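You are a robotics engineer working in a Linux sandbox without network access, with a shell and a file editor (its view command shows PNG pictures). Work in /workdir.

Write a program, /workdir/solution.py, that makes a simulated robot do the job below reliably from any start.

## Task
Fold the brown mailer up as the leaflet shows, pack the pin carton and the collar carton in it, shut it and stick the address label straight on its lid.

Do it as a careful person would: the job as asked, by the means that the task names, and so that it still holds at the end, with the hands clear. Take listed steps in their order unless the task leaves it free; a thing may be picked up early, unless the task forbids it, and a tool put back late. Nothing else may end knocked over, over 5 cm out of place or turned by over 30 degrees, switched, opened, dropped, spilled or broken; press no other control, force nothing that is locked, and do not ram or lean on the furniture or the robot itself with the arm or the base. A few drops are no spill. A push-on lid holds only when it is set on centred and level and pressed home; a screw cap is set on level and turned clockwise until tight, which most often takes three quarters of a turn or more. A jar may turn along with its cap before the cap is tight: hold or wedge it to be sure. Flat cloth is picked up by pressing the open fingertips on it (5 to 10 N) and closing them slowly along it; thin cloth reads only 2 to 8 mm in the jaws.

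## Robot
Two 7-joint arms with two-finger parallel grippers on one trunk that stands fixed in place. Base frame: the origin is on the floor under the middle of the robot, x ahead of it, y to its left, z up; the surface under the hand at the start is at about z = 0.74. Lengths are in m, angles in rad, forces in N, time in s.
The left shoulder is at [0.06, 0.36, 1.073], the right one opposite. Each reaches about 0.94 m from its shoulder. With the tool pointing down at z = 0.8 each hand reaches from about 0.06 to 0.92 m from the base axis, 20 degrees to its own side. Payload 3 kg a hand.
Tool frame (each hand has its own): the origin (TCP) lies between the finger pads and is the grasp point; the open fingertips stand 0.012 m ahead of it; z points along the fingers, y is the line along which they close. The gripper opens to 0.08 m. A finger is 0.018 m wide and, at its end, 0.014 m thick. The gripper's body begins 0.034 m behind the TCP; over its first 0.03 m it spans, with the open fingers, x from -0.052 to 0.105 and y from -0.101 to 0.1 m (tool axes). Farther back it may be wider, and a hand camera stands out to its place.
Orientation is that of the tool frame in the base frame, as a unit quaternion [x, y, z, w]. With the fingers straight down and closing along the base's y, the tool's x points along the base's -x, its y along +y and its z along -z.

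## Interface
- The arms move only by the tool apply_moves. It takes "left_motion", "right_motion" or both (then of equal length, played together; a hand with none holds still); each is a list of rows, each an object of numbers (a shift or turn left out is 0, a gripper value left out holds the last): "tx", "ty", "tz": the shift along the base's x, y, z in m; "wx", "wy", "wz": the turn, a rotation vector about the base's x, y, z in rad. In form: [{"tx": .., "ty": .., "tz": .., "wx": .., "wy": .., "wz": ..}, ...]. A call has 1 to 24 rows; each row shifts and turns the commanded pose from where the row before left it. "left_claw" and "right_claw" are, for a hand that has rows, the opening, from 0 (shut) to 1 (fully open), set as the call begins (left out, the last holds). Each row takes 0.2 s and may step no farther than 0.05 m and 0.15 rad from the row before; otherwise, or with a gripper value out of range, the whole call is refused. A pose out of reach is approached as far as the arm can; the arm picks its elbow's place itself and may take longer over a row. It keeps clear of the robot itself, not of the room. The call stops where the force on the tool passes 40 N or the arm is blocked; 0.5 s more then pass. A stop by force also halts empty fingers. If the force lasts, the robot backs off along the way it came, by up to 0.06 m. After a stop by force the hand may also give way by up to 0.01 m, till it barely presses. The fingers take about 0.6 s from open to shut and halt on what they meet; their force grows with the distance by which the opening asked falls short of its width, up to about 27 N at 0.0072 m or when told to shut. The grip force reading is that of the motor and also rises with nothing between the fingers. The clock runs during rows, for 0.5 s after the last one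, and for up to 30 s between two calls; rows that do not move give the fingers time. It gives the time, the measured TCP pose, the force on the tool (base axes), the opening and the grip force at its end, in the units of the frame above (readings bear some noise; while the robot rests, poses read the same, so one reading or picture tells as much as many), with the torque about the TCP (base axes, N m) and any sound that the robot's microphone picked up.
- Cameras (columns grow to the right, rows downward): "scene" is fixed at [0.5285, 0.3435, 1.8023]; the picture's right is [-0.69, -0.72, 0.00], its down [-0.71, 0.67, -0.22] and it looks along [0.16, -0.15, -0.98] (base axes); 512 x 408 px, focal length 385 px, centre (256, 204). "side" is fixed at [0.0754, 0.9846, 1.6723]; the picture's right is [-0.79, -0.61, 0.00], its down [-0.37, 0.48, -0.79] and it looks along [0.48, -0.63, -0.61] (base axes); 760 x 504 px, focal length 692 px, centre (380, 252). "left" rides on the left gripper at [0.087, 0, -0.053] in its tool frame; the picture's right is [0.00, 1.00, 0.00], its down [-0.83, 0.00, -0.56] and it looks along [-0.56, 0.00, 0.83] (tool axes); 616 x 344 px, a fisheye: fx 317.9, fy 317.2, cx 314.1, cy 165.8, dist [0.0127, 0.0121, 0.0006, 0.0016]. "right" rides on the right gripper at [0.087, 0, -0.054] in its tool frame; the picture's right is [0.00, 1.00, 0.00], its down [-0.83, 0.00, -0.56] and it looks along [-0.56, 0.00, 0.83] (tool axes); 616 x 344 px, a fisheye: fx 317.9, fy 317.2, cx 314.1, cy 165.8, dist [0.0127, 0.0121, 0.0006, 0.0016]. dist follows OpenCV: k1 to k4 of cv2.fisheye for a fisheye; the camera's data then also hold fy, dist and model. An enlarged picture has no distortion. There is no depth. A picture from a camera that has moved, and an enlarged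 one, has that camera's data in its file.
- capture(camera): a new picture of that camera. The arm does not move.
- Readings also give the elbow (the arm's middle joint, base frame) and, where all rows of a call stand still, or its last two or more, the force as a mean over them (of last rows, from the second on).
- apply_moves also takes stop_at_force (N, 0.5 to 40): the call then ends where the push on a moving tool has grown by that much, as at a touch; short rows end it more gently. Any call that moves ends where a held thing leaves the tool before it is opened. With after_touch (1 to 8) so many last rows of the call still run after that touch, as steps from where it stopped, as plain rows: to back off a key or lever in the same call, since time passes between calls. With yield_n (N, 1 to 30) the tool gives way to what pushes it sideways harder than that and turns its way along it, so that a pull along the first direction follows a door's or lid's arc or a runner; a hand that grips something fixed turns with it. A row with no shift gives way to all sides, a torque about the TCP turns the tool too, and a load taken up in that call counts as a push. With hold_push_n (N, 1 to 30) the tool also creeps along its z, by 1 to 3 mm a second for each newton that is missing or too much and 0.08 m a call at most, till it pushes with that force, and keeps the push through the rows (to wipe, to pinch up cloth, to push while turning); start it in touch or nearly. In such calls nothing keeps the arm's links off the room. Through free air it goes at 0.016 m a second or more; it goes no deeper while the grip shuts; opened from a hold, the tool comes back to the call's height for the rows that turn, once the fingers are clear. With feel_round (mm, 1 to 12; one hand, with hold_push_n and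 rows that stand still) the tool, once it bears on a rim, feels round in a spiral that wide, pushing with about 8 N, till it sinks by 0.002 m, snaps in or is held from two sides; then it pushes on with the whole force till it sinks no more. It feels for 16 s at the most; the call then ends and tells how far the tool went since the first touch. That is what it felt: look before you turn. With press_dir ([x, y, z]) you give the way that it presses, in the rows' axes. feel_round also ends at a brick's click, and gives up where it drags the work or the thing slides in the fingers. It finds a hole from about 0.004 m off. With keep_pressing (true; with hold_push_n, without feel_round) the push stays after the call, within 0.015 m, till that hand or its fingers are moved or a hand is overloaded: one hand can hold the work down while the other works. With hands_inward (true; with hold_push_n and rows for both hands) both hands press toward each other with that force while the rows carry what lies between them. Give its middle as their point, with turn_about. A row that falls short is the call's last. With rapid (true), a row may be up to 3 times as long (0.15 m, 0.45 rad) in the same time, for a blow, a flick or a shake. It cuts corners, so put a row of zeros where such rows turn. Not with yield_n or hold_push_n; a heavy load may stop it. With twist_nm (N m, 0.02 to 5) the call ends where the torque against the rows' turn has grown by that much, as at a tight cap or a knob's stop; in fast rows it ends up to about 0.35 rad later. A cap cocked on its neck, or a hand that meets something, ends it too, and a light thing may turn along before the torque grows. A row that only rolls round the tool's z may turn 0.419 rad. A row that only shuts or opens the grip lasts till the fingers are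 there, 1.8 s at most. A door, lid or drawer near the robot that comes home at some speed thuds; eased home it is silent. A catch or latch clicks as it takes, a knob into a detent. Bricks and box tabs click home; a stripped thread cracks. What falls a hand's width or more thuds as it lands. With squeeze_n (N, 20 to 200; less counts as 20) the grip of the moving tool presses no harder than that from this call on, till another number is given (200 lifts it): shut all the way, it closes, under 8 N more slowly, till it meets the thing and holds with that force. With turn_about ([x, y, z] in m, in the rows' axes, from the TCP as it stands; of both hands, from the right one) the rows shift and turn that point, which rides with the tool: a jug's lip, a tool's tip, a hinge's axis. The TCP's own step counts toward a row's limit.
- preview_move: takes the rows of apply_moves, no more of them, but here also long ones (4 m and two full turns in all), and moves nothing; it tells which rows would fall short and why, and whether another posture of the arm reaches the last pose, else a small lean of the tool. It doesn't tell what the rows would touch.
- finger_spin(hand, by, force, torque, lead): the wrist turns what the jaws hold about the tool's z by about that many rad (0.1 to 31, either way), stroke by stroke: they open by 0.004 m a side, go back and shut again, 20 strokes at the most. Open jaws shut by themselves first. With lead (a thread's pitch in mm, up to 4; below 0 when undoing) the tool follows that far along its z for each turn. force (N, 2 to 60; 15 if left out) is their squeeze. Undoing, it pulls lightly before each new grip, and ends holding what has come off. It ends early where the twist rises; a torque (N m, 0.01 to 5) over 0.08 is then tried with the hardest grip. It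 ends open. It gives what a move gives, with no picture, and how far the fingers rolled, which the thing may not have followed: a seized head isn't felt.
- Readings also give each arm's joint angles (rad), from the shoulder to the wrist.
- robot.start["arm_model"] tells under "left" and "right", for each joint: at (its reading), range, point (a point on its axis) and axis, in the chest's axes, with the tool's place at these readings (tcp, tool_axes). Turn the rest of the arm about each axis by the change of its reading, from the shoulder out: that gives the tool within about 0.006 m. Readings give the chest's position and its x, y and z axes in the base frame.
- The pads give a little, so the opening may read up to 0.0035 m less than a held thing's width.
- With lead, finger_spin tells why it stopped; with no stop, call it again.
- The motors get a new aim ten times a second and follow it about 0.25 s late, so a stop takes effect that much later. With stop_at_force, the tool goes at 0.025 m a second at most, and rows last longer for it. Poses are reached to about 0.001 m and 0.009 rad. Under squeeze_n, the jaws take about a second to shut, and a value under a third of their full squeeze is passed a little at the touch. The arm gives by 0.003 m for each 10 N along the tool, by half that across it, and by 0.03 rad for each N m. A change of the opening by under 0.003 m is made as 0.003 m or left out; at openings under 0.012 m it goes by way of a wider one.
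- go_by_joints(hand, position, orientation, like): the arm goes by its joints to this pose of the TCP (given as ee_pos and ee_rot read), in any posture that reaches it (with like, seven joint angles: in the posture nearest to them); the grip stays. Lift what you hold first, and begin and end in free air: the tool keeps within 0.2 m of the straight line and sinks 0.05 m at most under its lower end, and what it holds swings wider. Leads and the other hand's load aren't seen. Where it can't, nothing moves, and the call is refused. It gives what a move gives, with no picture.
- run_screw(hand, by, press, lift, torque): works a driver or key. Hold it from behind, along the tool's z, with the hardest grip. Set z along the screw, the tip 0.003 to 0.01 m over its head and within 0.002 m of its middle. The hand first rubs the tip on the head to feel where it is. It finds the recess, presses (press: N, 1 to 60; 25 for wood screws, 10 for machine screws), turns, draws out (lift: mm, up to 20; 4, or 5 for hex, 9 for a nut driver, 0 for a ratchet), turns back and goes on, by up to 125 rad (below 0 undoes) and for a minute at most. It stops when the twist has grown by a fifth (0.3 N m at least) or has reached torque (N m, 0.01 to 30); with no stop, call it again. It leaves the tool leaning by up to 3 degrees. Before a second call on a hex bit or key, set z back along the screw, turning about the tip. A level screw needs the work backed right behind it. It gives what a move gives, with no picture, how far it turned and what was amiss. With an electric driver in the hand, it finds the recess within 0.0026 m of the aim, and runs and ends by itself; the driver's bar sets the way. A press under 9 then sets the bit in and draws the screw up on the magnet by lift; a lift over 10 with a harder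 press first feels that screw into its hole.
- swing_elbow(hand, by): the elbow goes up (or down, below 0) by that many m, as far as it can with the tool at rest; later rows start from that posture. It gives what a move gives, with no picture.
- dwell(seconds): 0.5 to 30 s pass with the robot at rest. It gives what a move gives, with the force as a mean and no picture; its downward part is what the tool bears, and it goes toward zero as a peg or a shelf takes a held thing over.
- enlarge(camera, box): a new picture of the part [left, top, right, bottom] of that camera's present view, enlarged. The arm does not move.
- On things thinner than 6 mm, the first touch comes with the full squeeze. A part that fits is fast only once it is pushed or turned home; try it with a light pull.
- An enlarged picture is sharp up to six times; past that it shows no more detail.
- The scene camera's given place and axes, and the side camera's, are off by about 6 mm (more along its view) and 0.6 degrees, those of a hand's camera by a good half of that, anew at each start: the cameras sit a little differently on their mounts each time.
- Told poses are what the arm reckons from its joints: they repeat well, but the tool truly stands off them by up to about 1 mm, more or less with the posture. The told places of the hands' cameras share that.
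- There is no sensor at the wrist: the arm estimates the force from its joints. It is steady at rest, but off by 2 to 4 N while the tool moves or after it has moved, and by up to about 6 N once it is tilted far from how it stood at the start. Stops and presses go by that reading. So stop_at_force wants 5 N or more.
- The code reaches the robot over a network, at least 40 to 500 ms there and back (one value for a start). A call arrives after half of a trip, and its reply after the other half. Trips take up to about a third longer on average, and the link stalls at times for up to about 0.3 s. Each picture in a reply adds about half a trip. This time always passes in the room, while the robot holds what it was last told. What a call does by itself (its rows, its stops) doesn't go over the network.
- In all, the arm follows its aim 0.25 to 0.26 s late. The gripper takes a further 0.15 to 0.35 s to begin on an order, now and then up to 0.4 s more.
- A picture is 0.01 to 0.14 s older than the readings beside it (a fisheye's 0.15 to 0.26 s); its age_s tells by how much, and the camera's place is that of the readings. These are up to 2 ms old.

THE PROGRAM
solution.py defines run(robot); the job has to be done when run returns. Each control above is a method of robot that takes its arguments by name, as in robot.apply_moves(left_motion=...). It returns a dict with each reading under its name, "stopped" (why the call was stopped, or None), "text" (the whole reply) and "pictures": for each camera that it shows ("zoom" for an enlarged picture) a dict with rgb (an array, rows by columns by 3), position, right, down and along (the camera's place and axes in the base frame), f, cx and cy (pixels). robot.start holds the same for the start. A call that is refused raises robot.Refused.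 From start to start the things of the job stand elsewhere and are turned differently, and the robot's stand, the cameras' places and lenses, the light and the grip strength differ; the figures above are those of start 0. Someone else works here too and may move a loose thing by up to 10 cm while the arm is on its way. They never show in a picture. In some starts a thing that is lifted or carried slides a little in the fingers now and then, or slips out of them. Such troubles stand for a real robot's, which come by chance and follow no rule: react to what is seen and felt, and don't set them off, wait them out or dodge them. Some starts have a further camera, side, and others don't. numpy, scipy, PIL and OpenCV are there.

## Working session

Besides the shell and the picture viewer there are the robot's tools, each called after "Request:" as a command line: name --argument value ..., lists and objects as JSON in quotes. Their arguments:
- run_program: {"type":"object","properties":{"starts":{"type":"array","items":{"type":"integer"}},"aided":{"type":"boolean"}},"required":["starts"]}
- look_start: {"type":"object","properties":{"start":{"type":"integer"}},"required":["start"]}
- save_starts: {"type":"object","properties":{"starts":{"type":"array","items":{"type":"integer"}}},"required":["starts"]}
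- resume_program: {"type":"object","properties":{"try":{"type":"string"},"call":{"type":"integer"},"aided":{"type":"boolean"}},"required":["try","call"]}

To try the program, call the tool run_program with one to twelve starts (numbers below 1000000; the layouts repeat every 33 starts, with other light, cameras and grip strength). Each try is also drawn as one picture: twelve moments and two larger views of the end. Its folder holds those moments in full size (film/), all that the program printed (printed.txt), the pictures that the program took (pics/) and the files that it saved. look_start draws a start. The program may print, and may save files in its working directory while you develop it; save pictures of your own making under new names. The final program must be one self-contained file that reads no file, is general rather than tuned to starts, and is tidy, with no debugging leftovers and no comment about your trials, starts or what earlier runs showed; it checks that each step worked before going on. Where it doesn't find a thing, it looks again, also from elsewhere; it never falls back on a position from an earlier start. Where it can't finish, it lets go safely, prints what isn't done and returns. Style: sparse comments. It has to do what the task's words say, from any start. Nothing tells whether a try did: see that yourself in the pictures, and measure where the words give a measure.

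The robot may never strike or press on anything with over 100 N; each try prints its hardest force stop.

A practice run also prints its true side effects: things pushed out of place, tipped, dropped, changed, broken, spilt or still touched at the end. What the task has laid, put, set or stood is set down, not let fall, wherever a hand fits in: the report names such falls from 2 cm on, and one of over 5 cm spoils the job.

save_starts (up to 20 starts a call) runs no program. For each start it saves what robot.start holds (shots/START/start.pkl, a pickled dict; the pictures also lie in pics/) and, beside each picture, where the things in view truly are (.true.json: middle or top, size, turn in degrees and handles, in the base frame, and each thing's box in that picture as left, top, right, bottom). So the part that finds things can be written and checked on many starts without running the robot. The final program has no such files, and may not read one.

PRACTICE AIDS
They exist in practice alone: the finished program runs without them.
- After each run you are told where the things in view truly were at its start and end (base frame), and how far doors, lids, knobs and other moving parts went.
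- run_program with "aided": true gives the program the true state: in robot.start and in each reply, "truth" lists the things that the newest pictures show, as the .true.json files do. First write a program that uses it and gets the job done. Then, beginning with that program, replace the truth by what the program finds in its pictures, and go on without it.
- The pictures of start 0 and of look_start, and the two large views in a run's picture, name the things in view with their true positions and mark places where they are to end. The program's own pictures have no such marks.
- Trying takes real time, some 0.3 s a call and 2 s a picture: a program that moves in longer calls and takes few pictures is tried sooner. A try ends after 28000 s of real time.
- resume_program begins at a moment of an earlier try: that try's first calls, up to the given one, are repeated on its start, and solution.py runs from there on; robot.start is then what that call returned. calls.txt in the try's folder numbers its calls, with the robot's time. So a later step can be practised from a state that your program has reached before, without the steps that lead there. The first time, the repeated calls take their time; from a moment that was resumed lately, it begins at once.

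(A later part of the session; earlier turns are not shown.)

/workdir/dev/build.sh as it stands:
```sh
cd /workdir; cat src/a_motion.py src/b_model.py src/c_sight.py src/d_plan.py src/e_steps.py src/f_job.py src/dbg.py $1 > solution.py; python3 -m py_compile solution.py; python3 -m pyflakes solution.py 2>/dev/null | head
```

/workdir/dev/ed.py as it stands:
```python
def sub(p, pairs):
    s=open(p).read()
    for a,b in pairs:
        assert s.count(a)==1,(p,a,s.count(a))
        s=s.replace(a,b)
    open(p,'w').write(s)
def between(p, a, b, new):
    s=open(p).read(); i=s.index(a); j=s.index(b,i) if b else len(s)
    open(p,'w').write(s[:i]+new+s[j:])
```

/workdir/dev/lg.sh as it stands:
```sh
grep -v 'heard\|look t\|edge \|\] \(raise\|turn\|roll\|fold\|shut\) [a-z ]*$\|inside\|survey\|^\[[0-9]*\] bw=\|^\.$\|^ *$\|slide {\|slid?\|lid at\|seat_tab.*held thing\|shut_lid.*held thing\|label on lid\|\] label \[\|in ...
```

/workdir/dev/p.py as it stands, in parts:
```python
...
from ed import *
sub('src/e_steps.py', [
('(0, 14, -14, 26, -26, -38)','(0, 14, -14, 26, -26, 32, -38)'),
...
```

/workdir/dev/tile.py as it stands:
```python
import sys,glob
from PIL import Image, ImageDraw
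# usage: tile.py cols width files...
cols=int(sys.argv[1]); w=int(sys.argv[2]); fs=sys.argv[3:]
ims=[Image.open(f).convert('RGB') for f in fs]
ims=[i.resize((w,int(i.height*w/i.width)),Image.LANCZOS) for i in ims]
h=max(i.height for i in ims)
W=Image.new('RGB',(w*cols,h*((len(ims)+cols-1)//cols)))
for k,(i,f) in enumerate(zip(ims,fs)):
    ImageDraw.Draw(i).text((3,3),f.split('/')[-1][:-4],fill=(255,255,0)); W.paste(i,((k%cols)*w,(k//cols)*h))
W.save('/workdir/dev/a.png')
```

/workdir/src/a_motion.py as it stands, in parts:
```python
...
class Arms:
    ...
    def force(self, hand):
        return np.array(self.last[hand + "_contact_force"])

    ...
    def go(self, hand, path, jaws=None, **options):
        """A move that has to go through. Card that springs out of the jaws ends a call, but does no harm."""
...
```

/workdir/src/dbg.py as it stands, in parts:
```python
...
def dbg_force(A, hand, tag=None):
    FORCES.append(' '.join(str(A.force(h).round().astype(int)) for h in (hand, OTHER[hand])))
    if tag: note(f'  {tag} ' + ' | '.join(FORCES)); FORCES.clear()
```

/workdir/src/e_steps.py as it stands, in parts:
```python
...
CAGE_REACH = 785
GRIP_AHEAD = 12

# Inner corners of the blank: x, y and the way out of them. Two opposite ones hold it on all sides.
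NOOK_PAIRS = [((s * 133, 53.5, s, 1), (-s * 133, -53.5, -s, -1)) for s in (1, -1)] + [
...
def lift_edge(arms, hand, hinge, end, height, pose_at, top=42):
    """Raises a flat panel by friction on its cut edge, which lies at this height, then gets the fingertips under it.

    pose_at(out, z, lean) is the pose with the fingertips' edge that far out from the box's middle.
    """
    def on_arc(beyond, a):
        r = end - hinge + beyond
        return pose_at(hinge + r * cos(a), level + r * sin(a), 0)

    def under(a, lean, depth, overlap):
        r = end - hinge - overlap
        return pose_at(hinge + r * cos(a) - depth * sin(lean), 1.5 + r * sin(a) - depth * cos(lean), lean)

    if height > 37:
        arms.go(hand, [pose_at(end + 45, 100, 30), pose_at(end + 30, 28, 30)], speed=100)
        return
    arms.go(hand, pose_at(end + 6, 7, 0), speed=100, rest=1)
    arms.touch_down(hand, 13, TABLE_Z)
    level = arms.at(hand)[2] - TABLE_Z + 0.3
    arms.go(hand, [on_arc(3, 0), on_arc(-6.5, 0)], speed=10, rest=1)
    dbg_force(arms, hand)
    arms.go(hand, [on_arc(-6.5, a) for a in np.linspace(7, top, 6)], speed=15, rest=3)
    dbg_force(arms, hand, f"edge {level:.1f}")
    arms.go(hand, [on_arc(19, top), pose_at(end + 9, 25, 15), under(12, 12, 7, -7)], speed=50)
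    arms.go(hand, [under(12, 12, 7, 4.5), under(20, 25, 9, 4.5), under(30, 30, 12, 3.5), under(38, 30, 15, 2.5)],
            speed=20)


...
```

```bash
cd /workdir && for s in 113 118 114 110; do echo "=== $s"; bash dev/lg.sh 069_start$s 200; grep -c 'slide {' runs/069_start$s/printed.txt; grep 'edge ' runs/069_start$s/printed.txt | grep -v survey | cut -c1-150; done
```

```text
=== 113
[667]   STOPPED ['pinch'] stopped in row 8 (right hand): the force on the tool passed its limit at 40 N (the readings are from after the
[719] end address label [17.  1. 64.] yaw 0.0 tilt 3
4
[176]   edge 0.4 [-2 -8  2] [-3 -1 24] | [-1 -1  0] [-3 -1 25]
[207]   edge 0.2 [-1 -7  0] [-5 -1 25] | [-1 -7  0] [-5 -1 25]
[238]   edge 0.9 [ 3 12  0] [-5 -7 30] | [ 3 10  6] [-4 -6 30]
[368]   edge 0.3 [ -1 -10   1] [-3 -3 20] | [ -1 -10   5] [-3 -2 19]
[438]   edge 0.7 [ 3 12  1] [-3 -5 21] | [ 0 11  6] [-3 -6 21]
=== 118
[700] end address label [16. -0. 64.] yaw 0.0 tilt 3
3
[173]   edge 0.9 [ -2 -13   4] [-4  3 24] | [ -2 -14   6] [-4  3 24]
[204]   edge 0.6 [ 2 13  0] [ 0 -5 29] | [-1 12  6] [-2 -7 30]
[334]   edge 0.7 [ -3 -12   4] [-1  1 20] | [ -2 -13   6] [-1  2 20]
[404]   edge 0.5 [-1 12 -1] [-3 -2 20] | [-3 12  8] [-3 -2 18]
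=== 114
[265]   STOPPED ['touch_down'] stopped in row 8 (right hand): the force on the tool passed its limit at 40 N (the readings are from after the
[618] end address label [18.  1. 64.] yaw 0.0 tilt 3
1
[106]   edge 0.4 [ -2 -14   2] [-2  4 25] | [ -4 -17   6] [-2  5 25]
[137]   edge 0.6 [ 4 13 -2] [-3 -7 30] | [ 2 12  2] [-3 -7 30]
[268]   edge 0.4 [  0 -12   1] [-2  1 19] | [ -1 -13   6] [-2  2 19]
[337]   edge 0.9 [ 1 17  0] [-2 -2 21] | [-2 13  4] [-2 -4 19]
=== 110
[735] end address label [18.  2. 64.] yaw 1.0 tilt 3
2
[132]   edge 0.4 [-3 -8  1] [-6  4 23] | [ 0 -1 -1] [-6  3 24]
[163]   edge 0.9 [-4 -9  2] [-4  3 24] | [ 0 -1  0] [-4  3 24]
[194]   edge 0.5 [ -2 -10   2] [-5  6 24] | [ 0 -2 -1] [-5  6 24]
[225]   edge 1.0 [-3 -9  1] [-5  2 24] | [-1 -7 -1] [-4  2 24]
[256]   edge 1.4 [ 5 13 -1] [-4 -5 29] | [ 2 11  5] [-3 -5 29]
[386]   edge 0.6 [  1 -10   1] [-1  3 19] | [ -1 -10   5] [-1  4 19]
[455]   edge 1.4 [ 1 11 -1] [ 2 -2 19] | [ 1 12  5] [ 1 -4 19]
```

```bash
cd /workdir && for s in 113 110; do echo "=== $s"; grep -v '^\.$\|^ *$' runs/069_start$s/printed.txt | cut -c1-200 | awk '/raise the back wall/{exit} {print}' ; done; echo; for f in runs/06[5-79]_*/printed.txt; do awk -v f=$f '/look t/{l=$0} /  edge /{e=$0} /raise the front wall$/{split(f,a,"/"); match(l,/err \[[^]]*\]/); printf "%s %s %s\n", a[2], substr(l,RSTART,RLENGTH), e}' $f; done | sed 's/  */ /g'
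```

```text
=== 113
[26] survey t=39 blank [603. 238. -74.] err [ 0.1 -1.2 -0.6] cartons [([ 1.5, -0.7, -1.3]), ([ 0.8, -0.2, -0.5])] edge 500.0 places [([678., 150.]), ([585., 210.])] room 27 24
[62]   look t=113 at [603. 238. -74.] err [ 0.1 -1.2 -0.6] misfit [0] 
[62] slide {'left': ((-133, 53.5, -1, 1), 180, 0), 'right': ((133, -53.5, 1, -1), 180, 0)} [603.1 237.8 -73.6] [648.4 164.  -31. ]
[89]   look t=178 at [643. 163. -33.] err [-0.4 -1.5 -0.1] misfit [33] 
[89] slide {'left': ((-133, 53.5, -1, 1), 180, 0), 'right': ((133, -53.5, 1, -1), 150, 20)} [642.6 163.5 -33.1] [654.2 161.1 -22. ]
[114]   look t=235 at [650. 161. -24.] err [-0.2 -1.  -0.6] misfit [41] 
[114] slide {'left': ((72.7, 209, 1, 1), 180, 20), 'right': ((-133, -53.5, -1, -1), 180, 0)} [649.8 161.  -23.6] [678. 150.   0.]
[137]   look t=288 at [656. 160. -17.] err [-0.8 -0.8 -0.5] misfit [31] 
[137] slide {'left': ((72.7, 209, 1, 1), 180, 0), 'right': ((-133, -53.5, -1, -1), 180, 0)} [656.2 160.2 -16.5] [678. 150.  -0.]
[161]   look t=342 at [674. 153.   1.] err [-0.4 -1.3 -0.5] misfit [35] 
[176]   edge 0.4 [-2 -8  2] [-3 -1 24] | [-1 -1  0] [-3 -1 25]
[184] raise the front wall
[192]   look t=414 at [674. 153.   1.] err [-1.  -1.1 -0.5] misfit [8919, 13, 2235, 5834, 7151, 51] fw=4
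[207]   edge 0.2 [-1 -7  0] [-5 -1 25] | [-1 -7  0] [-5 -1 25]
[215] raise the front wall
[223]   look t=496 at [675. 153.   1.] err [-0.1 -1.8 -0.4] misfit [12, 5270, 2506, 1688, 33, 5270] fw=86 lfe=-12 rfe=-12
[238]   edge 0.9 [ 3 12  0] [-5 -7 30] | [ 3 10  6] [-4 -6 30]
=== 110
[25] survey t=42 blank [ 620.  119. -124.] err [ 0.3 -1.2 -0.4] cartons [([ 3.7, -1.9, -1.6]), ([ 4.6, -3.1, -2.5])] edge 452.0 places [([622.,  80.]), ([560.,  30.])] room 17 24
[61]   look t=121 at [ 621.  119. -124.] err [ 0.5 -1.2 -0.4] misfit [34] 
[61] slide {'left': ((-133, 53.5, -1, 1), 180, 0), 'right': ((133, -53.5, 1, -1), 150, 0)} [ 620.5  118.8 -124.4] [646.7  54.  -11.7]
[92]   look t=209 at [641.  55. -13.] err [ 0.3 -2.3 -0.5] misfit [46] 
[92] slide {'left': ((72.7, 209, 1, 1), 180, 0), 'right': ((-133, -53.5, -1, -1), 180, 0)} [641.3  54.7 -13.5] [622.  80.  -0.]
[117]   look t=270 at [625.  77.  -0.] err [ 0.9 -1.4 -0.4] misfit [39] 
[132]   edge 0.4 [-3 -8  1] [-6  4 23] | [ 0 -1 -1] [-6  3 24]
[140] raise the front wall
[148]   look t=346 at [625.  77.  -0.] err [ 0.4 -2.3 -0.4] misfit [9717, 30, 2829, 7193, 10316, 42] 
[163]   edge 0.9 [-4 -9  2] [-4  3 24] | [ 0 -1  0] [-4  3 24]
[171] raise the front wall
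[179]   look t=436 at [626.  77.  -0.] err [-0.  -2.3 -0.4] misfit [9315, 12, 2716, 7140, 10310, 12] 
[194]   edge 0.5 [ -2 -10   2] [-5  6 24] | [ 0 -2 -1] [-5  6 24]
[202] raise the front wall
[210]   look t=525 at [627.  76.  -0.] err [ 0.6 -2.5 -0.5] misfit [9168, 16, 2405, 6835, 9987, 16] fw=4
[225]   edge 1.0 [-3 -9  1] [-5  2 24] | [-1 -7 -1] [-4  2 24]
[233] raise the front wall
[241]   look t=611 at [627.  77.  -0.] err [ 0.4 -2.2 -0.4] misfit [0, 5765, 2561, 587, 38, 5765] fw=86 lfe=-13 rfe=-13
[256]   edge 1.4 [ 5 13 -1] [-4 -5 29] | [ 2 11  5] [-3 -5 29]

065_start12 err [ 0.7 -0.9 -0.1] [117] edge 1.6 [ -2 -11 4] [-5 2 23] | [ -3 -14 7] [-5 2 23]
065_start17 err [ 1.3 -0.2 0.4] [106] edge 0.8 [ -2 -13 2] [-3 0 23] | [ 0 -13 3] [-4 1 23]
065_start21 err [-1.2 0.1 -0.3] [132] edge 0.6 [ 0 -10 2] [-5 2 24] | [0 0 1] [-5 2 25]
065_start22 err [-0.3 -1. 0.1] [169] edge 0.7 [ -1 -11 2] [-1 0 24] | [ -2 -14 5] [-1 0 24]
065_start23 err [-0.1 0.2 -0.1] [106] edge 1.2 [ -2 -13 0] [-5 1 24] | [ -3 -14 6] [-4 2 23]
065_start26 err [-0.1 -0.5 -0.3] [122] edge 0.7 [ 1 -10 -1] [-5 4 24] | [ -1 -13 4] [-6 5 24]
065_start29 err [ 0.1 -0.3 -0.3] [159] edge 1.1 [ -2 -12 1] [-6 1 24] | [ -3 -14 7] [-6 2 24]
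065_start31 err [-0.6 -0.3 -0.2] [145] edge 0.7 [ -3 -11 4] [-8 3 24] | [ -3 -12 4] [-8 3 23]
065_start7 err [ 1.3 0.9 -0. ] [130] edge 1.4 [ -3 -15 2] [-6 4 23] | [ -3 -16 7] [-5 4 23]
065_start8 err [-1.4 -0.3 -0.1] [108] edge 0.8 [ 0 -15 3] [-4 1 23] | [ -4 -17 7] [-4 2 23]
065_start9 err [ 0.7 -0.2 -0.1] [105] edge 0.8 [ -4 -12 1] [-6 0 24] | [ 2 -5 0] [-7 1 26]
067_start35 err [ 0.4 -2.8 0.3] [157] edge 0.7 [ 0 -8 0] [-6 2 24] | [ 0 -1 -2] [-6 2 24]
067_start35 err [ 0.7 -2.4 0.2] [188] edge 0.6 [-3 -7 1] [-5 0 24] | [1 0 1] [-5 0 24]
067_start35 err [-0. -2.9 -0.2] [219] edge 0.6 [ 1 -8 0] [-5 1 23] | [-3 -5 -1] [-5 1 23]
067_start39 err [0.4 1. 0.4] [120] edge 0.8 [ 1 -14 1] [-5 0 24] | [ -1 -16 5] [-4 1 23]
067_start46 err [-0.1 -0.5 0.3] [131] edge 0.3 [ -2 -11 2] [-3 0 24] | [ -2 -15 7] [-2 1 24]
067_start49 err [ 1.2 -0.1 0.3] [105] edge 1.0 [ -2 -13 3] [ 0 1 22] | [ -1 -15 6] [-2 4 25]
067_start50 err [-0.1 0.5 -0.3] [105] edge 0.3 [ -2 -12 2] [-4 2 24] | [ 0 -14 3] [-4 2 25]
067_start53 err [0.2 0.1 0.1] [139] edge 0.9 [ 0 -10 3] [-3 0 23] | [ -2 -12 5] [-2 0 23]
067_start55 err [ 1.2 0. -0.4] [188] edge 0.8 [ -2 -12 2] [-7 0 23] | [ -2 -13 6] [-6 1 23]
067_start57 err [-0.6 -0.8 0.2] [153] edge 0.6 [-2 -7 0] [-7 2 25] | [ -4 -12 3] [-7 2 24]
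067_start61 err [0.7 1.2 0.3] [152] edge 0.0 [ -2 -15 3] [-6 -1 25] | [ -4 -17 9] [-5 0 24]
067_start62 err [ 0.8 -1.9 -0.3] [156] edge 0.6 [ -1 -12 2] [-6 2 23] | [ 0 -14 3] [-5 3 23]
067_start63 err [ 1.2 -0.3 0.2] [160] edge 0.7 [ -3 -11 5] [-4 0 25] | [ -2 -12 7] [-3 0 25]
067_start65 err [ 0.6 -0.2 -0. ] [138] edge 0.9 [ -2 -12 3] [-5 -1 25] | [ -2 -14 7] [-5 -1 25]
069_start100 err [ 1.1 0.9 -0.2] [133] edge 0.6 [ 0 -17 4] [-4 2 23] | [ -2 -18 10] [-4 5 22]
069_start103 err [0.5 1.4 0.4] [140] edge 1.0 [ -3 -17 3] [ 0 3 23] | [ 0 -17 8] [-1 7 25]
069_start110 err [ 0.9 -1.4 -0.4] [132] edge 0.4 [-3 -8 1] [-6 4 23] | [ 0 -1 -1] [-6 3 24]
069_start110 err [ 0.4 -2.3 -0.4] [163] edge 0.9 [-4 -9 2] [-4 3 24] | [ 0 -1 0] [-4 3 24]
069_start110 err [-0. -2.3 -0.4] [194] edge 0.5 [ -2 -10 2] [-5 6 24] | [ 0 -2 -1] [-5 6 24]
069_start110 err [ 0.6 -2.5 -0.5] [225] edge 1.0 [-3 -9 1] [-5 2 24] | [-1 -7 -1] [-4 2 24]
069_start113 err [-0.4 -1.3 -0.5] [176] edge 0.4 [-2 -8 2] [-3 -1 24] | [-1 -1 0] [-3 -1 25]
069_start113 err [-1. -1.1 -0.5] [207] edge 0.2 [-1 -7 0] [-5 -1 25] | [-1 -7 0] [-5 -1 25]
069_start114 err [ 0.6 -0.3 0.3] [106] edge 0.4 [ -2 -14 2] [-2 4 25] | [ -4 -17 6] [-2 5 25]
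069_start118 err [-0.1 -0.1 -0.3] [173] edge 0.9 [ -2 -13 4] [-4 3 24] | [ -2 -14 6] [-4 3 24]
```

```bash
cd /workdir && python3 - <<'EOF'
import sys; sys.path.insert(0,'dev')
from ed import sub
sub('src/e_steps.py', [('''    arms.go(hand, [on_arc(3, 0), on_arc(-6.5, 0)], speed=10, rest=1)
    dbg_force(arms, hand)
    arms.go(hand, [on_arc(-6.5, a) for a in np.linspace(7, top, 6)], speed=15, rest=3)
''', '''    arms.go(hand, [on_arc(3, 0), on_arc(-6.5, 0)], speed=10, rest=3)
    dbg_force(arms, hand)
    push = arms.force(hand) @ (on_arc(1, 0)[0] - on_arc(0, 0)[0])
    bite = 6.5 + np.clip((EDGE_PUSH - push) / EDGE_STIFFNESS, 0, 4)
    arms.go(hand, [on_arc(-bite, a) for a in np.linspace(0, top, 7)], speed=15, rest=3)
'''), ('''f"edge {level:.1f}")''', '''f"edge {level:.1f} bite {bite:.1f}")'''),
('GRIP_AHEAD = 12\n', 'GRIP_AHEAD = 12\nEDGE_PUSH, EDGE_STIFFNESS = 14.5, 2.4  # N, N/mm\n')])
EOF
ls runs/069_start100/pics | grep png | sort -n | tr '\n' ' ' | sed 's/.png//g'; P=runs/069_start100/pics; python3 dev/tile.py 3 520 $P/33[0-9]_zoom.png $P/33[0-9]_left.png $P/33[0-9]_right.png $P/39[0-9]_zoom.png $P/39[0-9]_left.png $P/39[0-9]_right.png 2>&1 | tail -1; sed -n 310,362p runs/069_start100/calls.txt | tr '\n' ';'
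```

```text
000_left 000_right 000_scene 000_side 001_scene 006_scene 007_scene 012_zoom 013_left 014_right 019_zoom 020_left 021_right 026_left 028_right 029_scene 030_scene 031_scene 032_scene 036_left 050_scene 051_scene 055_left 069_scene 074_zoom 075_left 076_right 083_zoom 092_zoom 097_scene 104_zoom 105_left 106_right 113_zoom 121_zoom 133_scene 139_scene 143_zoom 144_left 145_right 149_zoom 150_right 153_zoom 154_right 179_zoom 180_left 181_right 185_zoom 186_left 189_zoom 190_left 219_zoom 220_left 221_right 226_zoom 227_right 238_zoom 239_left 240_right 244_zoom 245_right 281_zoom 282_left 283_right 288_zoom 289_left 324_zoom 325_left 326_right 331_zoom 332_right 355_zoom 356_left 357_right 362_zoom 363_right 417_zoom 418_left 419_right 424_zoom 425_right 453_zoom 454_left 455_right 459_zoom 460_right 488_zoom 489_left 490_right 495_zoom 496_right 525_zoom 526_left 527_right 528_scene FileNotFoundError: [Errno 2] No such file or directory: 'runs/069_start100/pics/33[0-9]_left.png'
310 727.9 s capture;311 743.5 s go_by_joints;312 746.8 s apply_moves;313 749.1 s apply_moves;314 749.2 s enlarge;315 749.5 s capture;316 753.3 s apply_moves;317 755.8 s apply_moves;318 758.5 s go_by_joints;319 760.4 s apply_moves;320 763.0 s apply_moves;321 765.9 s apply_moves;322 767.0 s apply_moves;323 768.1 s apply_moves;324 771.1 s go_by_joints;325 773.0 s apply_moves;326 775.8 s apply_moves;327 779.1 s apply_moves;328 780.0 s apply_moves;329 782.1 s apply_moves;330 784.0 s apply_moves;331 785.2 s apply_moves;332 787.0 s apply_moves;333 789.2 s apply_moves;334 790.9 s apply_moves;335 792.0 s apply_moves;336 793.4 s apply_moves;337 796.5 s apply_moves;338 798.8 s apply_moves;339 800.9 s apply_moves;340 802.5 s apply_moves;341 804.0 s apply_moves;342 806.3 s apply_moves;343 809.2 s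 apply_moves;344 811.5 s apply_moves;345 813.6 s apply_moves;346 815.2 s apply_moves;347 816.7 s apply_moves;348 819.0 s apply_moves;349 822.1 s apply_moves;350 824.4 s apply_moves;351 826.4 s apply_moves;352 828.1 s apply_moves;353 829.6 s apply_moves;354 831.9 s apply_moves;355 834.8 s apply_moves;356 837.1 s apply_moves;357 839.1 s apply_moves;358 840.8 s apply_moves;359 842.3 s apply_moves;360 843.8 s apply_moves;361 845.1 s apply_moves;362 846.7 s apply_moves;
```

```bash
cd /workdir && P=runs/069_start100/pics; python3 dev/tile.py 3 520 $P/355_zoom.png $P/356_left.png $P/357_right.png $P/417_zoom.png $P/418_left.png $P/419_right.png
```

```text
(no output)
```

View /workdir/dev/a.png

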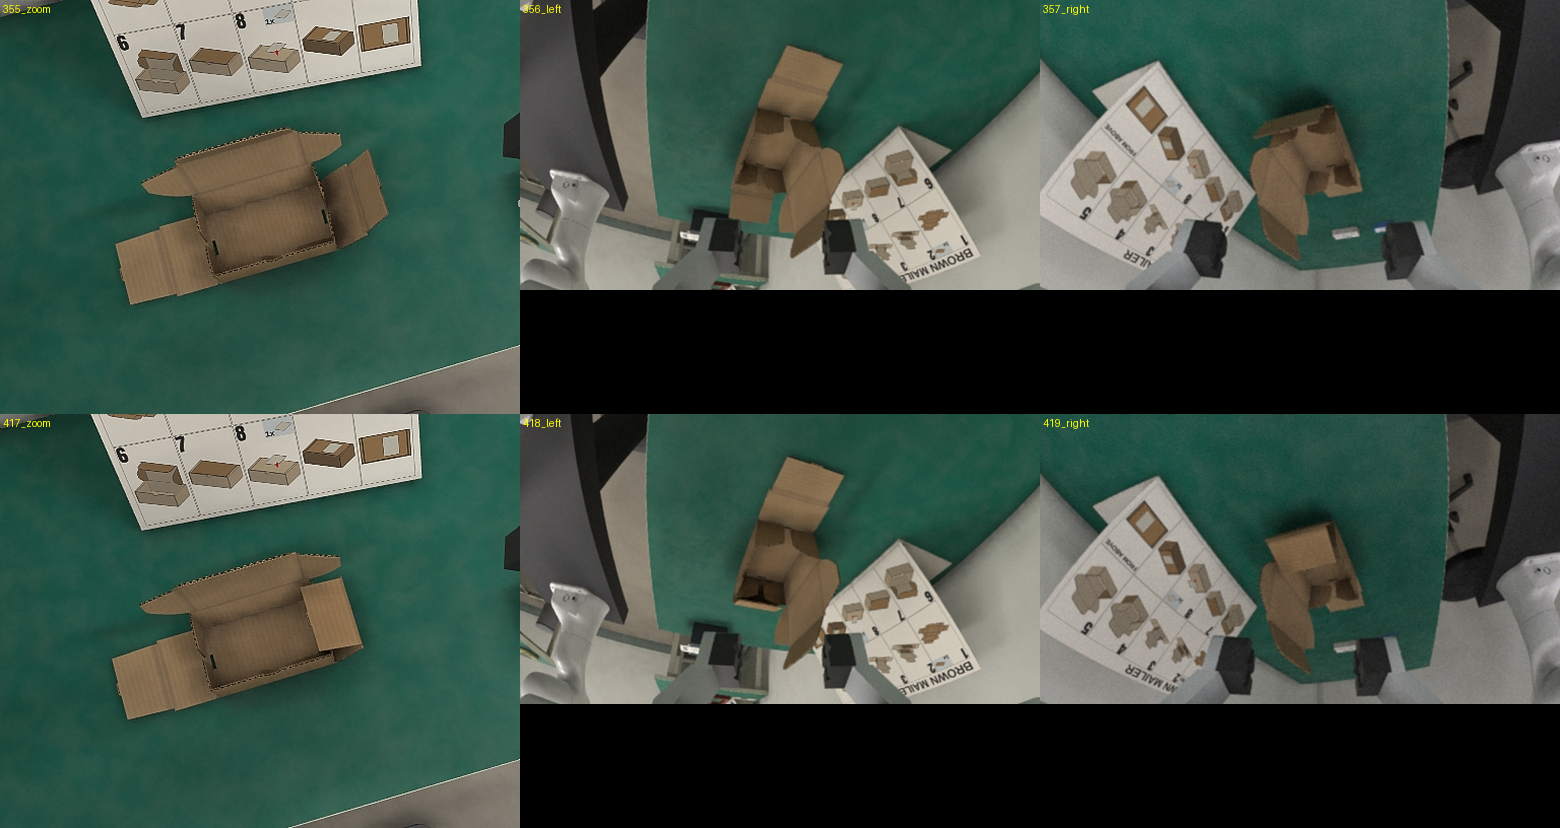

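```bash
cd /workdir && python3 dev/mkres.py 069_start100 329 'box = job.box; s = 1; hand = "right"
def rp(tag):
    snap(A, "scene", "tmp"); rep(A, box, tag)
def pic(n):
    zoom(A, "side", box.point([70, 0, 40]), 130, "z" + n); snap(A, "right", "r" + n)
rp("start"); pic("0")
leave_wall(A, box, "left", [(-s * 80, 0, 100)])
rp("left")
for k, (inner, z, opening) in enumerate(((50, 66, 52), (52, 45, 52), (56, 30, 40), (68, 24, 24))):
    A.go(hand, astride(box, s, inner, z, opening), speed=25, jaws=opening); rp(f"in{k}")
pic("1")
A.go(hand, astride(box, s, 72, 26, 19), speed=25, jaws=19, rest=1); rp("a")
A.go(hand, astride(box, s, 77.8, 26, 14), speed=20, jaws=14, rest=3, squeeze_n=200); rp("b")
A.go(hand, astride(box, s, 80, 26, 10), speed=20, jaws=0, rest=7); rp("c")
A.pinch(hand); rp("d"); pic("2")
for z in (17, 12, 8, 4):
    A.move({hand: astride(box, s, 80, z, 10)}, speed=10, rest=2); rp(f"z{z}")
pic("3")
print({k: (v["centre"], v.get("now")) for k, v in TRUTH.items() if k.startswith("right")})'; bash dev/build.sh dev/x.py; ls runs/069_start100/pics | grep 000
```

```text
000_left.json
000_left.png
000_right.json
000_right.png
000_scene.json
000_scene.png
000_side.json
000_side.png
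```

Request:
resume_program --try "069_start100" --call 329 --aided true

```text
start 100: the program ran to its end; ended at 814 s after 39 calls; force stops 0; side effects: pk box right side is still touched; pk box right inner is still touched; pk box flap is still touched; pk box right roll is still touched; picture: runs/070_start100/film.png
truly, at the start (base frame, m): brown mailer middle [0.5, -0.035, 0.741], turned 119.0 degrees; pin carton middle [0.412, 0.279, 0.75], turned -164.0 degrees; brown mailer inside top [0.497, -0.037, 0.743], turned 119.0 degrees; collar carton middle [0.696, 0.303, 0.749], turned -18.0 degrees; address label middle [0.436, -0.372, 0.815], turned -86.0 degrees; brown mailer left back ear middle [0.481, -0.169, 0.741], turned to 0.0 degrees (shut 90.0, open 0.0); brown mailer left wall top middle [0.575, -0.171, 0.741], turned to -0.0 degrees (shut 90.0, open 0.0); brown mailer left outer wall middle [0.558, -0.14, 0.741], turned to -0.0 degrees (shut 90.0, open 0.0); brown mailer left inner wall middle [0.592, -0.2, 0.741], turned to -0.0 degrees (shut 90.0, open 0.0); brown mailer left lid wing middle [0.405, -0.202, 0.741], turned to 0.0 degrees (shut 90.0, open 0.0); label feeder middle [0.481, -0.369, 0.777], turned -86.0 degrees; brown mailer back wall middle [0.428, -0.075, 0.741], turned to -0.0 degrees (shut 90.0, open 0.0); brown mailer left front ear middle [0.624, -0.09, 0.741], turned to -0.0 degrees (shut 90.0, open 0.0); brown mailer lid middle [0.356, -0.115, 0.741], turned to -0.0 degrees (shut 90.0, open 0.0); brown mailer front wall middle [0.573, 0.005, 0.741], turned to 0.0 degrees (shut 90.0, open 0.0); brown mailer right inner wall middle [0.409, 0.13, 0.741], turned to -0.0 degrees (shut 90.0, open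 0.0)
truly, at the end (base frame, m): brown mailer middle [0.559, 0.083, 0.742], turned -90.0 degrees; pin carton middle [0.617, 0.565, 0.75], turned -180.0 degrees; brown mailer inside top [0.563, 0.082, 0.743], turned -90.0 degrees; collar carton middle [0.482, 0.563, 0.749], turned 0.0 degrees; address label middle [0.436, -0.372, 0.815], turned -86.0 degrees; brown mailer right outer wall middle [0.558, -0.006, 0.773], turned to 90.0 degrees (shut 90.0, open 0.0); brown mailer right inner wall middle [0.558, 0.001, 0.774], turned to 90.0 degrees (shut 90.0, open 0.0); brown mailer right front ear middle [0.529, -0.003, 0.772], turned to 89.5 degrees (shut 90.0, open 0.0); brown mailer right wall top middle [0.558, -0.003, 0.804], turned to 90.4 degrees (shut 90.0, open 0.0); brown mailer right back ear middle [0.588, -0.003, 0.772], turned to 89.5 degrees (shut 90.0, open 0.0); brown mailer front wall middle [0.507, 0.083, 0.773], turned to 89.6 degrees (shut 90.0, open 0.0); brown mailer right lid wing middle [0.61, -0.019, 0.854], turned to 0.1 degrees (shut 90.0, open 0.0); brown mailer back wall middle [0.611, 0.082, 0.774], turned to 88.0 degrees (shut 90.0, open 0.0); brown mailer left lid wing middle [0.612, 0.181, 0.855], turned to 0.0 degrees (shut 90.0, open 0.0); brown mailer lid middle [0.611, 0.081, 0.855], turned to 4.0 degrees (shut 90.0, open 0.0); brown mailer left front ear middle [0.53, 0.169, 0.773], turned to 86.8 degrees (shut 90.0, open 0.0)
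truly, parts that move: brown mailer left back ear turns from 90 (shut) to 0 (open) degrees: 0 at the start, -23.2 to 148.6 on the way, 85.4 at the end; brown mailer left wall top turns from 90 (shut) to 0 (open) degrees: -0 at the start, -0 to 1.4 on the way, 0 at the end; brown mailer left outer wall turns from 90 (shut) to 0 (open) degrees: -0 at the start, -1.2 to 0.3 on the way, 0.2 at the end; brown mailer left inner wall turns from 90 (shut) to 0 (open) degrees: -0 at the start, -0 to 0.2 on the way, 0.1 at the end; brown mailer left lid wing turns from 90 (shut) to 0 (open) degrees: 0 at the start, 0 to 0.1 on the way, 0 at the end; brown mailer back wall turns from 90 (shut) to 0 (open) degrees: -0 at the start, -0.1 to 146.4 on the way, 88 at the end; brown mailer left front ear turns from 90 (shut) to 0 (open) degrees: -0 at the start, -55.3 to 150.7 on the way, 86.8 at the end; brown mailer lid turns from 90 (shut) to 0 (open) degrees: -0 at the start, -0 to 16.4 on the way, 4 at the end
```

```bash
cd /workdir && R=runs/070_start100; grep -v '^\.$\|^ *$' $R/printed.txt | cut -c1-260; python3 dev/tile.py 4 400 $R/z0.png $R/z1.png $R/z2.png $R/z3.png $R/r0.png $R/r1.png $R/r2.png $R/r3.png
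```

```text
[1] survey t=780 blank [558.  81. -90.] err [ 1.4  1.9 -0.2] cartons [([-202.9, -284.2,   16. ]), ([ 217.1, -257.8,  -18.7])] edge 302.0 places [([480.,  60.]), ([560.,  80.])] room 63 24
[2] start L e[0 0 0] F[-1 -2 -0] w34 R e[0 0 0] F[1 2 2] w80 M [2 -1 1] 0 t0 fw=90 lbe=85 lfe=87 lid=6 rbe=90 rfe=90 riw=27 row=90 rwt=65
[8] left L e[-0 -1 -0] F[1 -0 -1] w34 R e[-0 -0 -0] F[0 2 2] w80 M [2 -1 1] 0 t0 bw=85 fw=90 lbe=85 lfe=87 lid=6 rbe=90 rfe=90 riw=26 row=90 rwt=66
[10] in0 L e[1 -1 0] F[0 -0 -2] w34 R e[-1 0 -1] F[1 2 3] w52 M [1 -0 1] 0 t0 bw=84 fw=90 lbe=85 lfe=87 lid=6 rbe=89 rfe=89 riw=26 row=85 rwt=73
[12] in1 L e[1 -1 0] F[0 -0 -2] w34 R e[0 0 0] F[-1 1 3] w52 M [1 -0 1] 0 t0 bw=85 fw=90 lbe=85 lfe=87 lid=6 rbe=89 rfe=89 riw=36 row=87 rwt=90
[14] in2 L e[1 -1 0] F[0 -0 -2] w34 R e[-0 1 0] F[-2 -0 2] w40 M [5 -1 1] 0 t0 bw=85 fw=90 lbe=85 lfe=87 lid=5 rbe=91 rfe=89 riw=44 row=89 rwt=96
[16] in3 L e[1 -1 0] F[0 -0 -2] w34 R e[0 1 -1] F[-2 0 0] w24 M [2 -0 1] 0 t0 bw=86 fw=90 lbe=85 lfe=87 lid=5 rbe=90 rfe=89 riw=63 row=89 rwt=98
[20] a L e[1 -1 0] F[0 -0 -2] w34 R e[-0 0 -0] F[-1 -0 0] w22 M [2 -0 3] 0 t1 bw=86 fw=90 lbe=85 lfe=87 lid=5 rbe=89 rfe=89 riw=70 row=89 rwt=93
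[22] b L e[1 -1 0] F[0 -0 -2] w34 R e[-0 1 -0] F[-0 0 0] w18 M [4 -0 2] 0 t1 bw=86 fw=90 lbe=85 lfe=87 lid=5 rbe=89 rfe=89 riw=85 row=89 rwt=82
[24] c L e[1 -1 0] F[0 -0 -2] w34 R e[-0 0 -1] F[-1 -0 -0] w9 M [-1 -0 2] 0 t0 bw=86 fw=90 lbe=85 lfe=87 lid=5 rbe=90 rfe=90 riw=109 row=90 rwt=71
[26] d L e[1 -1 0] F[0 -0 -2] w34 R e[-0 0 -1] F[-1 0 -0] w9 M [-1 -0 2] 0 t0 bw=86 fw=90 lbe=85 lfe=87 lid=5 rbe=90 rfe=90 riw=109 row=90 rwt=71
[30] z17 L e[1 -1 0] F[0 -0 -2] w34 R e[-0 0 8] F[4 -7 20] w9 M [-1 -0 1] 0 t0 bw=86 fw=90 lbe=85 lfe=87 lid=5 rbe=90 rfe=90 riw=109 row=90 rwt=71
[31]   > ['run'] heard: click
[32] z12 L e[1 -1 1] F[0 -0 -2] w34 R e[-1 1 12] F[4 -8 26] w9 M [-1 -0 2] 0 t0 bw=87 fw=90 lbe=85 lfe=87 lid=5 rbe=90 rfe=90 riw=100 row=90 rwt=81
[34] z8 L e[1 -1 1] F[0 -0 -2] w34 R e[-1 2 14] F[5 -7 30] w9 M [-1 1 1] 0 t0 bw=88 fw=90 lbe=85 lfe=87 lid=4 rbe=90 rfe=90 riw=96 row=90 rwt=85
[36] z4 L e[1 -2 1] F[0 -0 -1] w34 R e[-1 2 16] F[4 -7 32] w9 M [-1 1 2] 0 t0 bw=88 fw=90 lbe=85 lfe=87 lid=4 rbe=90 rfe=90 riw=90 row=90 rwt=90
{'right wall top': ([0.558, -0.003, 0.804], 90.3), 'right inner wall': ([0.558, 0.001, 0.774], 90.1), 'right outer wall': ([0.558, -0.006, 0.773], 90.0), 'right front ear': ([0.529, -0.003, 0.772], 89.5), 'right back ear': ([0.588, -0.003, 0.772], 89.5), 'righ
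[39] end address label [ 454. -123.   75.] yaw 4.0 tilt 0
[39] end pin carton [-483.   58.   10.] yaw -90.0 tilt 0
[39] end collar carton [-481.  -77.    9.] yaw 90.0 tilt 0
[39] bw=88 fw=90 lbe=85 lfe=87 lid=4 rbe=90 rfe=90 riw=90 row=90 rwt=90
[39] end t=812
```

View /workdir/dev/a.png

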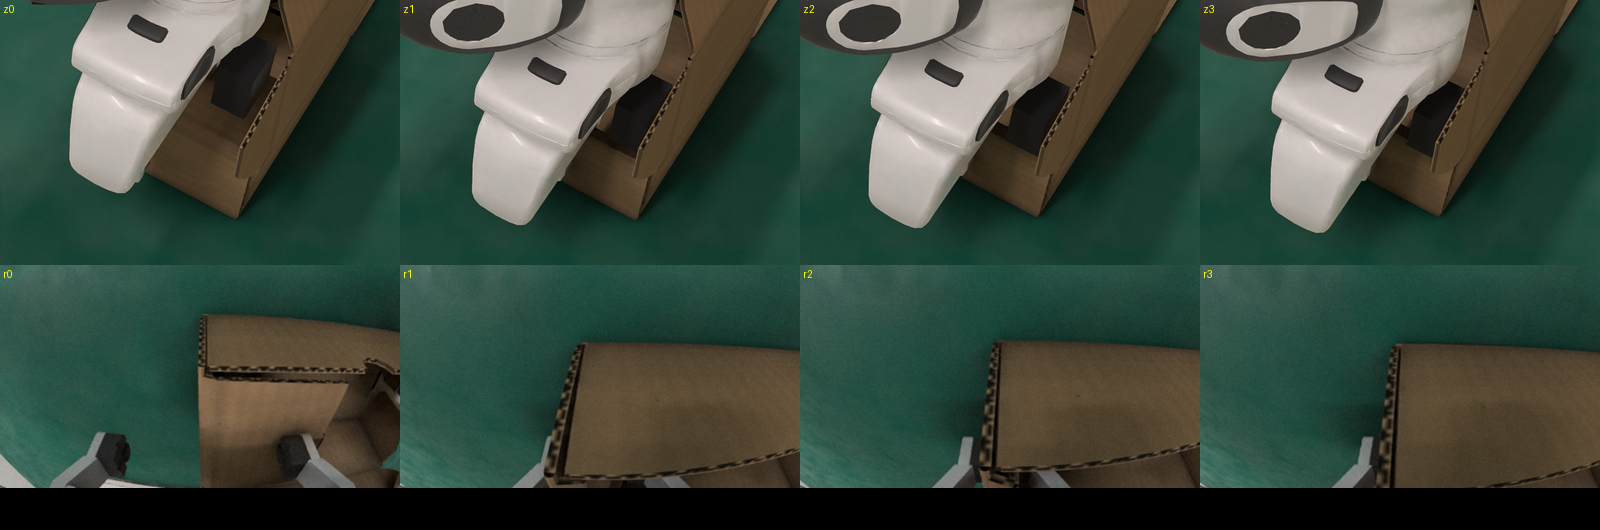

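```bash
cd /workdir && python3 dev/mkres.py 069_start100 341 'box = job.box; s = 1; hand = "right"
def rp(tag):
    snap(A, "side", "tmp"); snap(A, "right", "tmp"); snap(A, "left", "tmp"); snap(A, "scene", "tmp"); rep(A, box, tag); print(box.local(A.at(hand)).round(1))
def pic(n):
    snap(A, "left", "l" + n); snap(A, "right", "r" + n)
rp("start"); pic("0")
for z in (8, 4, 0):
    A.move({hand: astride(box, s, 80, z, 10)}, speed=10, rest=2); rp(f"z{z}")
pic("1")
A.go("left", box.pose([-75, -10, 110], hand_rot(180, 30)), speed=60); A.wait(1); pic("2"); rp("end")
r = A.robot.enlarge(camera="left", box=[180, 0, 440, 172]); Image.fromarray(r["pictures"]["zoom"]["rgb"]).save("zz.png")'; bash dev/build.sh dev/x.py
```

```text
(no output)
```

Request:
resume_program --try "069_start100" --call 341 --aided true

```text
start 100: the program ran to its end; ended at 822 s after 34 calls; force stops 2, the hardest at 45 N; side effects: pk box right side is still touched; pk box right inner is still touched; pk box left dust is still touched; pk box right roll is still touched; picture: runs/071_start100/film.png
truly, at the start (base frame, m): brown mailer middle [0.5, -0.035, 0.741], turned 119.0 degrees; pin carton middle [0.412, 0.279, 0.75], turned -164.0 degrees; brown mailer inside top [0.497, -0.037, 0.743], turned 119.0 degrees; collar carton middle [0.696, 0.303, 0.749], turned -18.0 degrees; address label middle [0.436, -0.372, 0.815], turned -86.0 degrees; brown mailer left back ear middle [0.481, -0.169, 0.741], turned to 0.0 degrees (shut 90.0, open 0.0); brown mailer left wall top middle [0.575, -0.171, 0.741], turned to -0.0 degrees (shut 90.0, open 0.0); brown mailer left outer wall middle [0.558, -0.14, 0.741], turned to -0.0 degrees (shut 90.0, open 0.0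); brown mailer left inner wall middle [0.592, -0.2, 0.741], turned to -0.0 degrees (shut 90.0, open 0.0); brown mailer left lid wing middle [0.405, -0.202, 0.741], turned to 0.0 degrees (shut 90.0, open 0.0); label feeder middle [0.481, -0.369, 0.777], turned -86.0 degrees; brown mailer back wall middle [0.428, -0.075, 0.741], turned to -0.0 degrees (shut 90.0, open 0.0); brown mailer left front ear middle [0.624, -0.09, 0.741], turned to -0.0 degrees (shut 90.0, open 0.0); brown mailer lid middle [0.356, -0.115, 0.741], turned to -0.0 degrees (shut 90.0, open 0.0); brown mailer front wall middle [0.573, 0.005, 0.741], turned to 0.0 degrees (shut 90.0, open 0.0); brown mailer right inner wall middle [0.409, 0.13, 0.741], turned to -0.0 degrees (shut 90.0, open 0.0)
truly, at the end (base frame, m): brown mailer middle [0.561, 0.082, 0.741], turned -91.0 degrees; pin carton middle [0.617, 0.565, 0.75], turned -180.0 degrees; brown mailer inside top [0.565, 0.082, 0.743], turned -91.0 degrees; address label middle [0.436, -0.372, 0.815], turned -86.0 degrees; brown mailer right outer wall middle [0.56, -0.006, 0.773], turned to 90.0 degrees (shut 90.0, open 0.0); brown mailer right inner wall middle [0.56, 0.0, 0.774], turned to 89.5 degrees (shut 90.0, open 0.0); brown mailer right front ear middle [0.531, -0.003, 0.772], turned to 89.5 degrees (shut 90.0, open 0.0); brown mailer right wall top middle [0.56, -0.003, 0.804], turned to 91.0 degrees (shut 90.0, open 0.0); brown mailer right back ear middle [0.59, -0.003, 0.772], turned to 89.5 degrees (shut 90.0, open 0.0); brown mailer left lid wing middle [0.615, 0.181, 0.854], turned to -1.2 degrees (shut 90.0, open 0.0); brown mailer left front ear middle [0.533, 0.168, 0.772], turned to 86.8 degrees (shut 90.0, open 0.0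); brown mailer front wall middle [0.51, 0.082, 0.773], turned to 89.6 degrees (shut 90.0, open 0.0); brown mailer left back ear middle [0.592, 0.168, 0.772], turned to 85.1 degrees (shut 90.0, open 0.0); brown mailer right lid wing middle [0.612, -0.019, 0.854], turned to 0.1 degrees (shut 90.0, open 0.0); brown mailer back wall middle [0.614, 0.081, 0.773], turned to 88.3 degrees (shut 90.0, open 0.0); brown mailer lid middle [0.613, 0.081, 0.854], turned to 3.0 degrees (shut 90.0, open 0.0)
truly, parts that move: brown mailer left back ear turns from 90 (shut) to 0 (open) degrees: 0 at the start, 0 to 85.4 on the way, 85.1 at the end; brown mailer left wall top turns from 90 (shut) to 0 (open) degrees: -0 at the start, -0 to -0 on the way, 0 at the end; brown mailer left outer wall turns from 90 (shut) to 0 (open) degrees: -0 at the start, -0 to 0.2 on the way, 0.2 at the end; brown mailer left inner wall turns from 90 (shut) to 0 (open) degrees: -0 at the start, -0 to -0 on the way, -0 at the end; brown mailer left lid wing turns from 90 (shut) to 0 (open) degrees: 0 at the start, -1.5 to 0 on the way, -1.2 at the end; brown mailer back wall turns from 90 (shut) to 0 (open) degrees: -0 at the start, -0 to 88.4 on the way, 88.3 at the end; brown mailer left front ear turns from 90 (shut) to 0 (open) degrees: -0 at the start, -0 to 87.2 on the way, 86.8 at the end; brown mailer lid turns from 90 (shut) to 0 (open) degrees: -0 at the start, -0 to 6.5 on the way, 3 at the end
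```

```bash
cd /workdir && R=runs/071_start100; grep -v '^\.$\|^ *$' $R/printed.txt | cut -c1-260
```

```text
[1] survey t=800 blank [558.  81. -90.] err [ 0.4 -1.1 -0.2] cartons [([-202.9, -284.2,   16. ]), ([ 217.1, -257.8,  -18.7])] edge 302.0 places [([480.,  60.]), ([560.,  80.])] room 63 24
[5] start L e[0 0 0] F[-1 -1 -1] w34 R e[0 0 0] F[6 -9 31] w9 M [-1 -0 1] 0 t0 bw=88 fw=90 lbe=85 lfe=87 lid=5 rbe=90 rfe=90 riw=95 row=90 rwt=85
[84.2 -6.9 22.1]
[8]   STOPPED ['run'] stopped in row 5 (right hand): the force on the tool passed its limit at 45 N (the readings are from after the
[12] z8 L e[-0 0 -0] F[-1 -1 -1] w34 R e[0 0 0] F[1 -3 3] w9 M [-1 2 2] 0 t0 bw=88 fw=90 lbe=85 lfe=87 lid=4 rbe=90 rfe=90 riw=90 row=90 rwt=91
[84.2 -5.1 19.7]
[17] z4 L e[0 0 0] F[-1 -1 -1] w34 R e[-1 2 15] F[8 -6 34] w9 M [-2 2 2] 0 t0 bw=88 fw=90 lbe=85 lfe=87 lid=4 rbe=90 rfe=90 riw=90 row=90 rwt=91
[83.8 -5.5 19.4]
[18]   STOPPED ['run'] stopped in row 3 (right hand): the force on the tool passed its limit at 43 N (the readings are from after the
[22] z0 L e[-0 0 -0] F[-1 -1 -1] w34 R e[0 0 0] F[1 0 2] w9 M [-2 3 2] 0 t0 bw=88 fw=90 lbe=85 lfe=87 lid=4 rbe=90 rfe=90 riw=89 row=90 rwt=91
[83.8 -4.5 19.4]
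[32] end L e[-2 1 2] F[-7 -3 5] w34 R e[0 -0 0] F[2 -1 3] w9 M [-1 3 2] -1 t0 bw=88 fw=90 lbe=85 lfe=87 lid=3 rbe=90 rfe=90 riw=90 row=90 rwt=91
[83.9 -4.6 19.4]
[34] end address label [ 456. -117.   75.] yaw 5.0 tilt 0
[34] end pin carton [-484.   48.   10.] yaw -89.0 tilt 0
[34] end collar carton [-480.  -87.    9.] yaw 91.0 tilt 0
[34] bw=88 fw=90 lbe=85 lfe=87 lid=3 rbe=90 rfe=90 riw=90 row=90 rwt=91
[34] end t=818
```

```bash
cd /workdir && python3 dev/mkres.py 069_start100 341 'box = job.box; s = 1; hand = "right"
print(robot.start["text"][-700:])
def rp(tag):
    snap(A, "side", "tmp"); snap(A, "right", "tmp"); snap(A, "left", "tmp"); snap(A, "scene", "tmp"); rep(A, box, tag); print(box.local(A.at(hand)).round(1))
rp("start")
A.go(hand, astride(box, s, 77.8, 26, 14), speed=20, jaws=14, rest=3, squeeze_n=200); rp("b")
A.go(hand, astride(box, s, 80, 26, 10), speed=20, jaws=0, rest=7); rp("c")
A.pinch(hand); rp("d")
for z in (17, 12, 8, 4):
    A.move({hand: astride(box, s, 80, z, 10)}, speed=10, rest=2); rp(f"z{z}")
A.go(hand, astride(box, s, 65, 14, 40), speed=20, jaws=40, rest=2); rp("open")
A.go(hand, astride(box, s, 65, 130, 40)); rp("up")'; bash dev/build.sh dev/x.py; head -5 runs/071_start100/calls.txt; sed -n 336,345p runs/071_start100/calls.txt
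```

```text
1 0.1 s capture
2 3.3 s go_by_joints
3 4.3 s apply_moves
4 7.5 s go_by_joints
5 7.6 s capture
336 790.3 s apply_moves
337 793.0 s apply_moves
338 795.3 s apply_moves
339 797.3 s apply_moves
340 799.0 s apply_moves
341 800.5 s apply_moves
342 800.7 s capture
343 801.0 s capture
344 801.4 s capture
345 801.8 s capture
```

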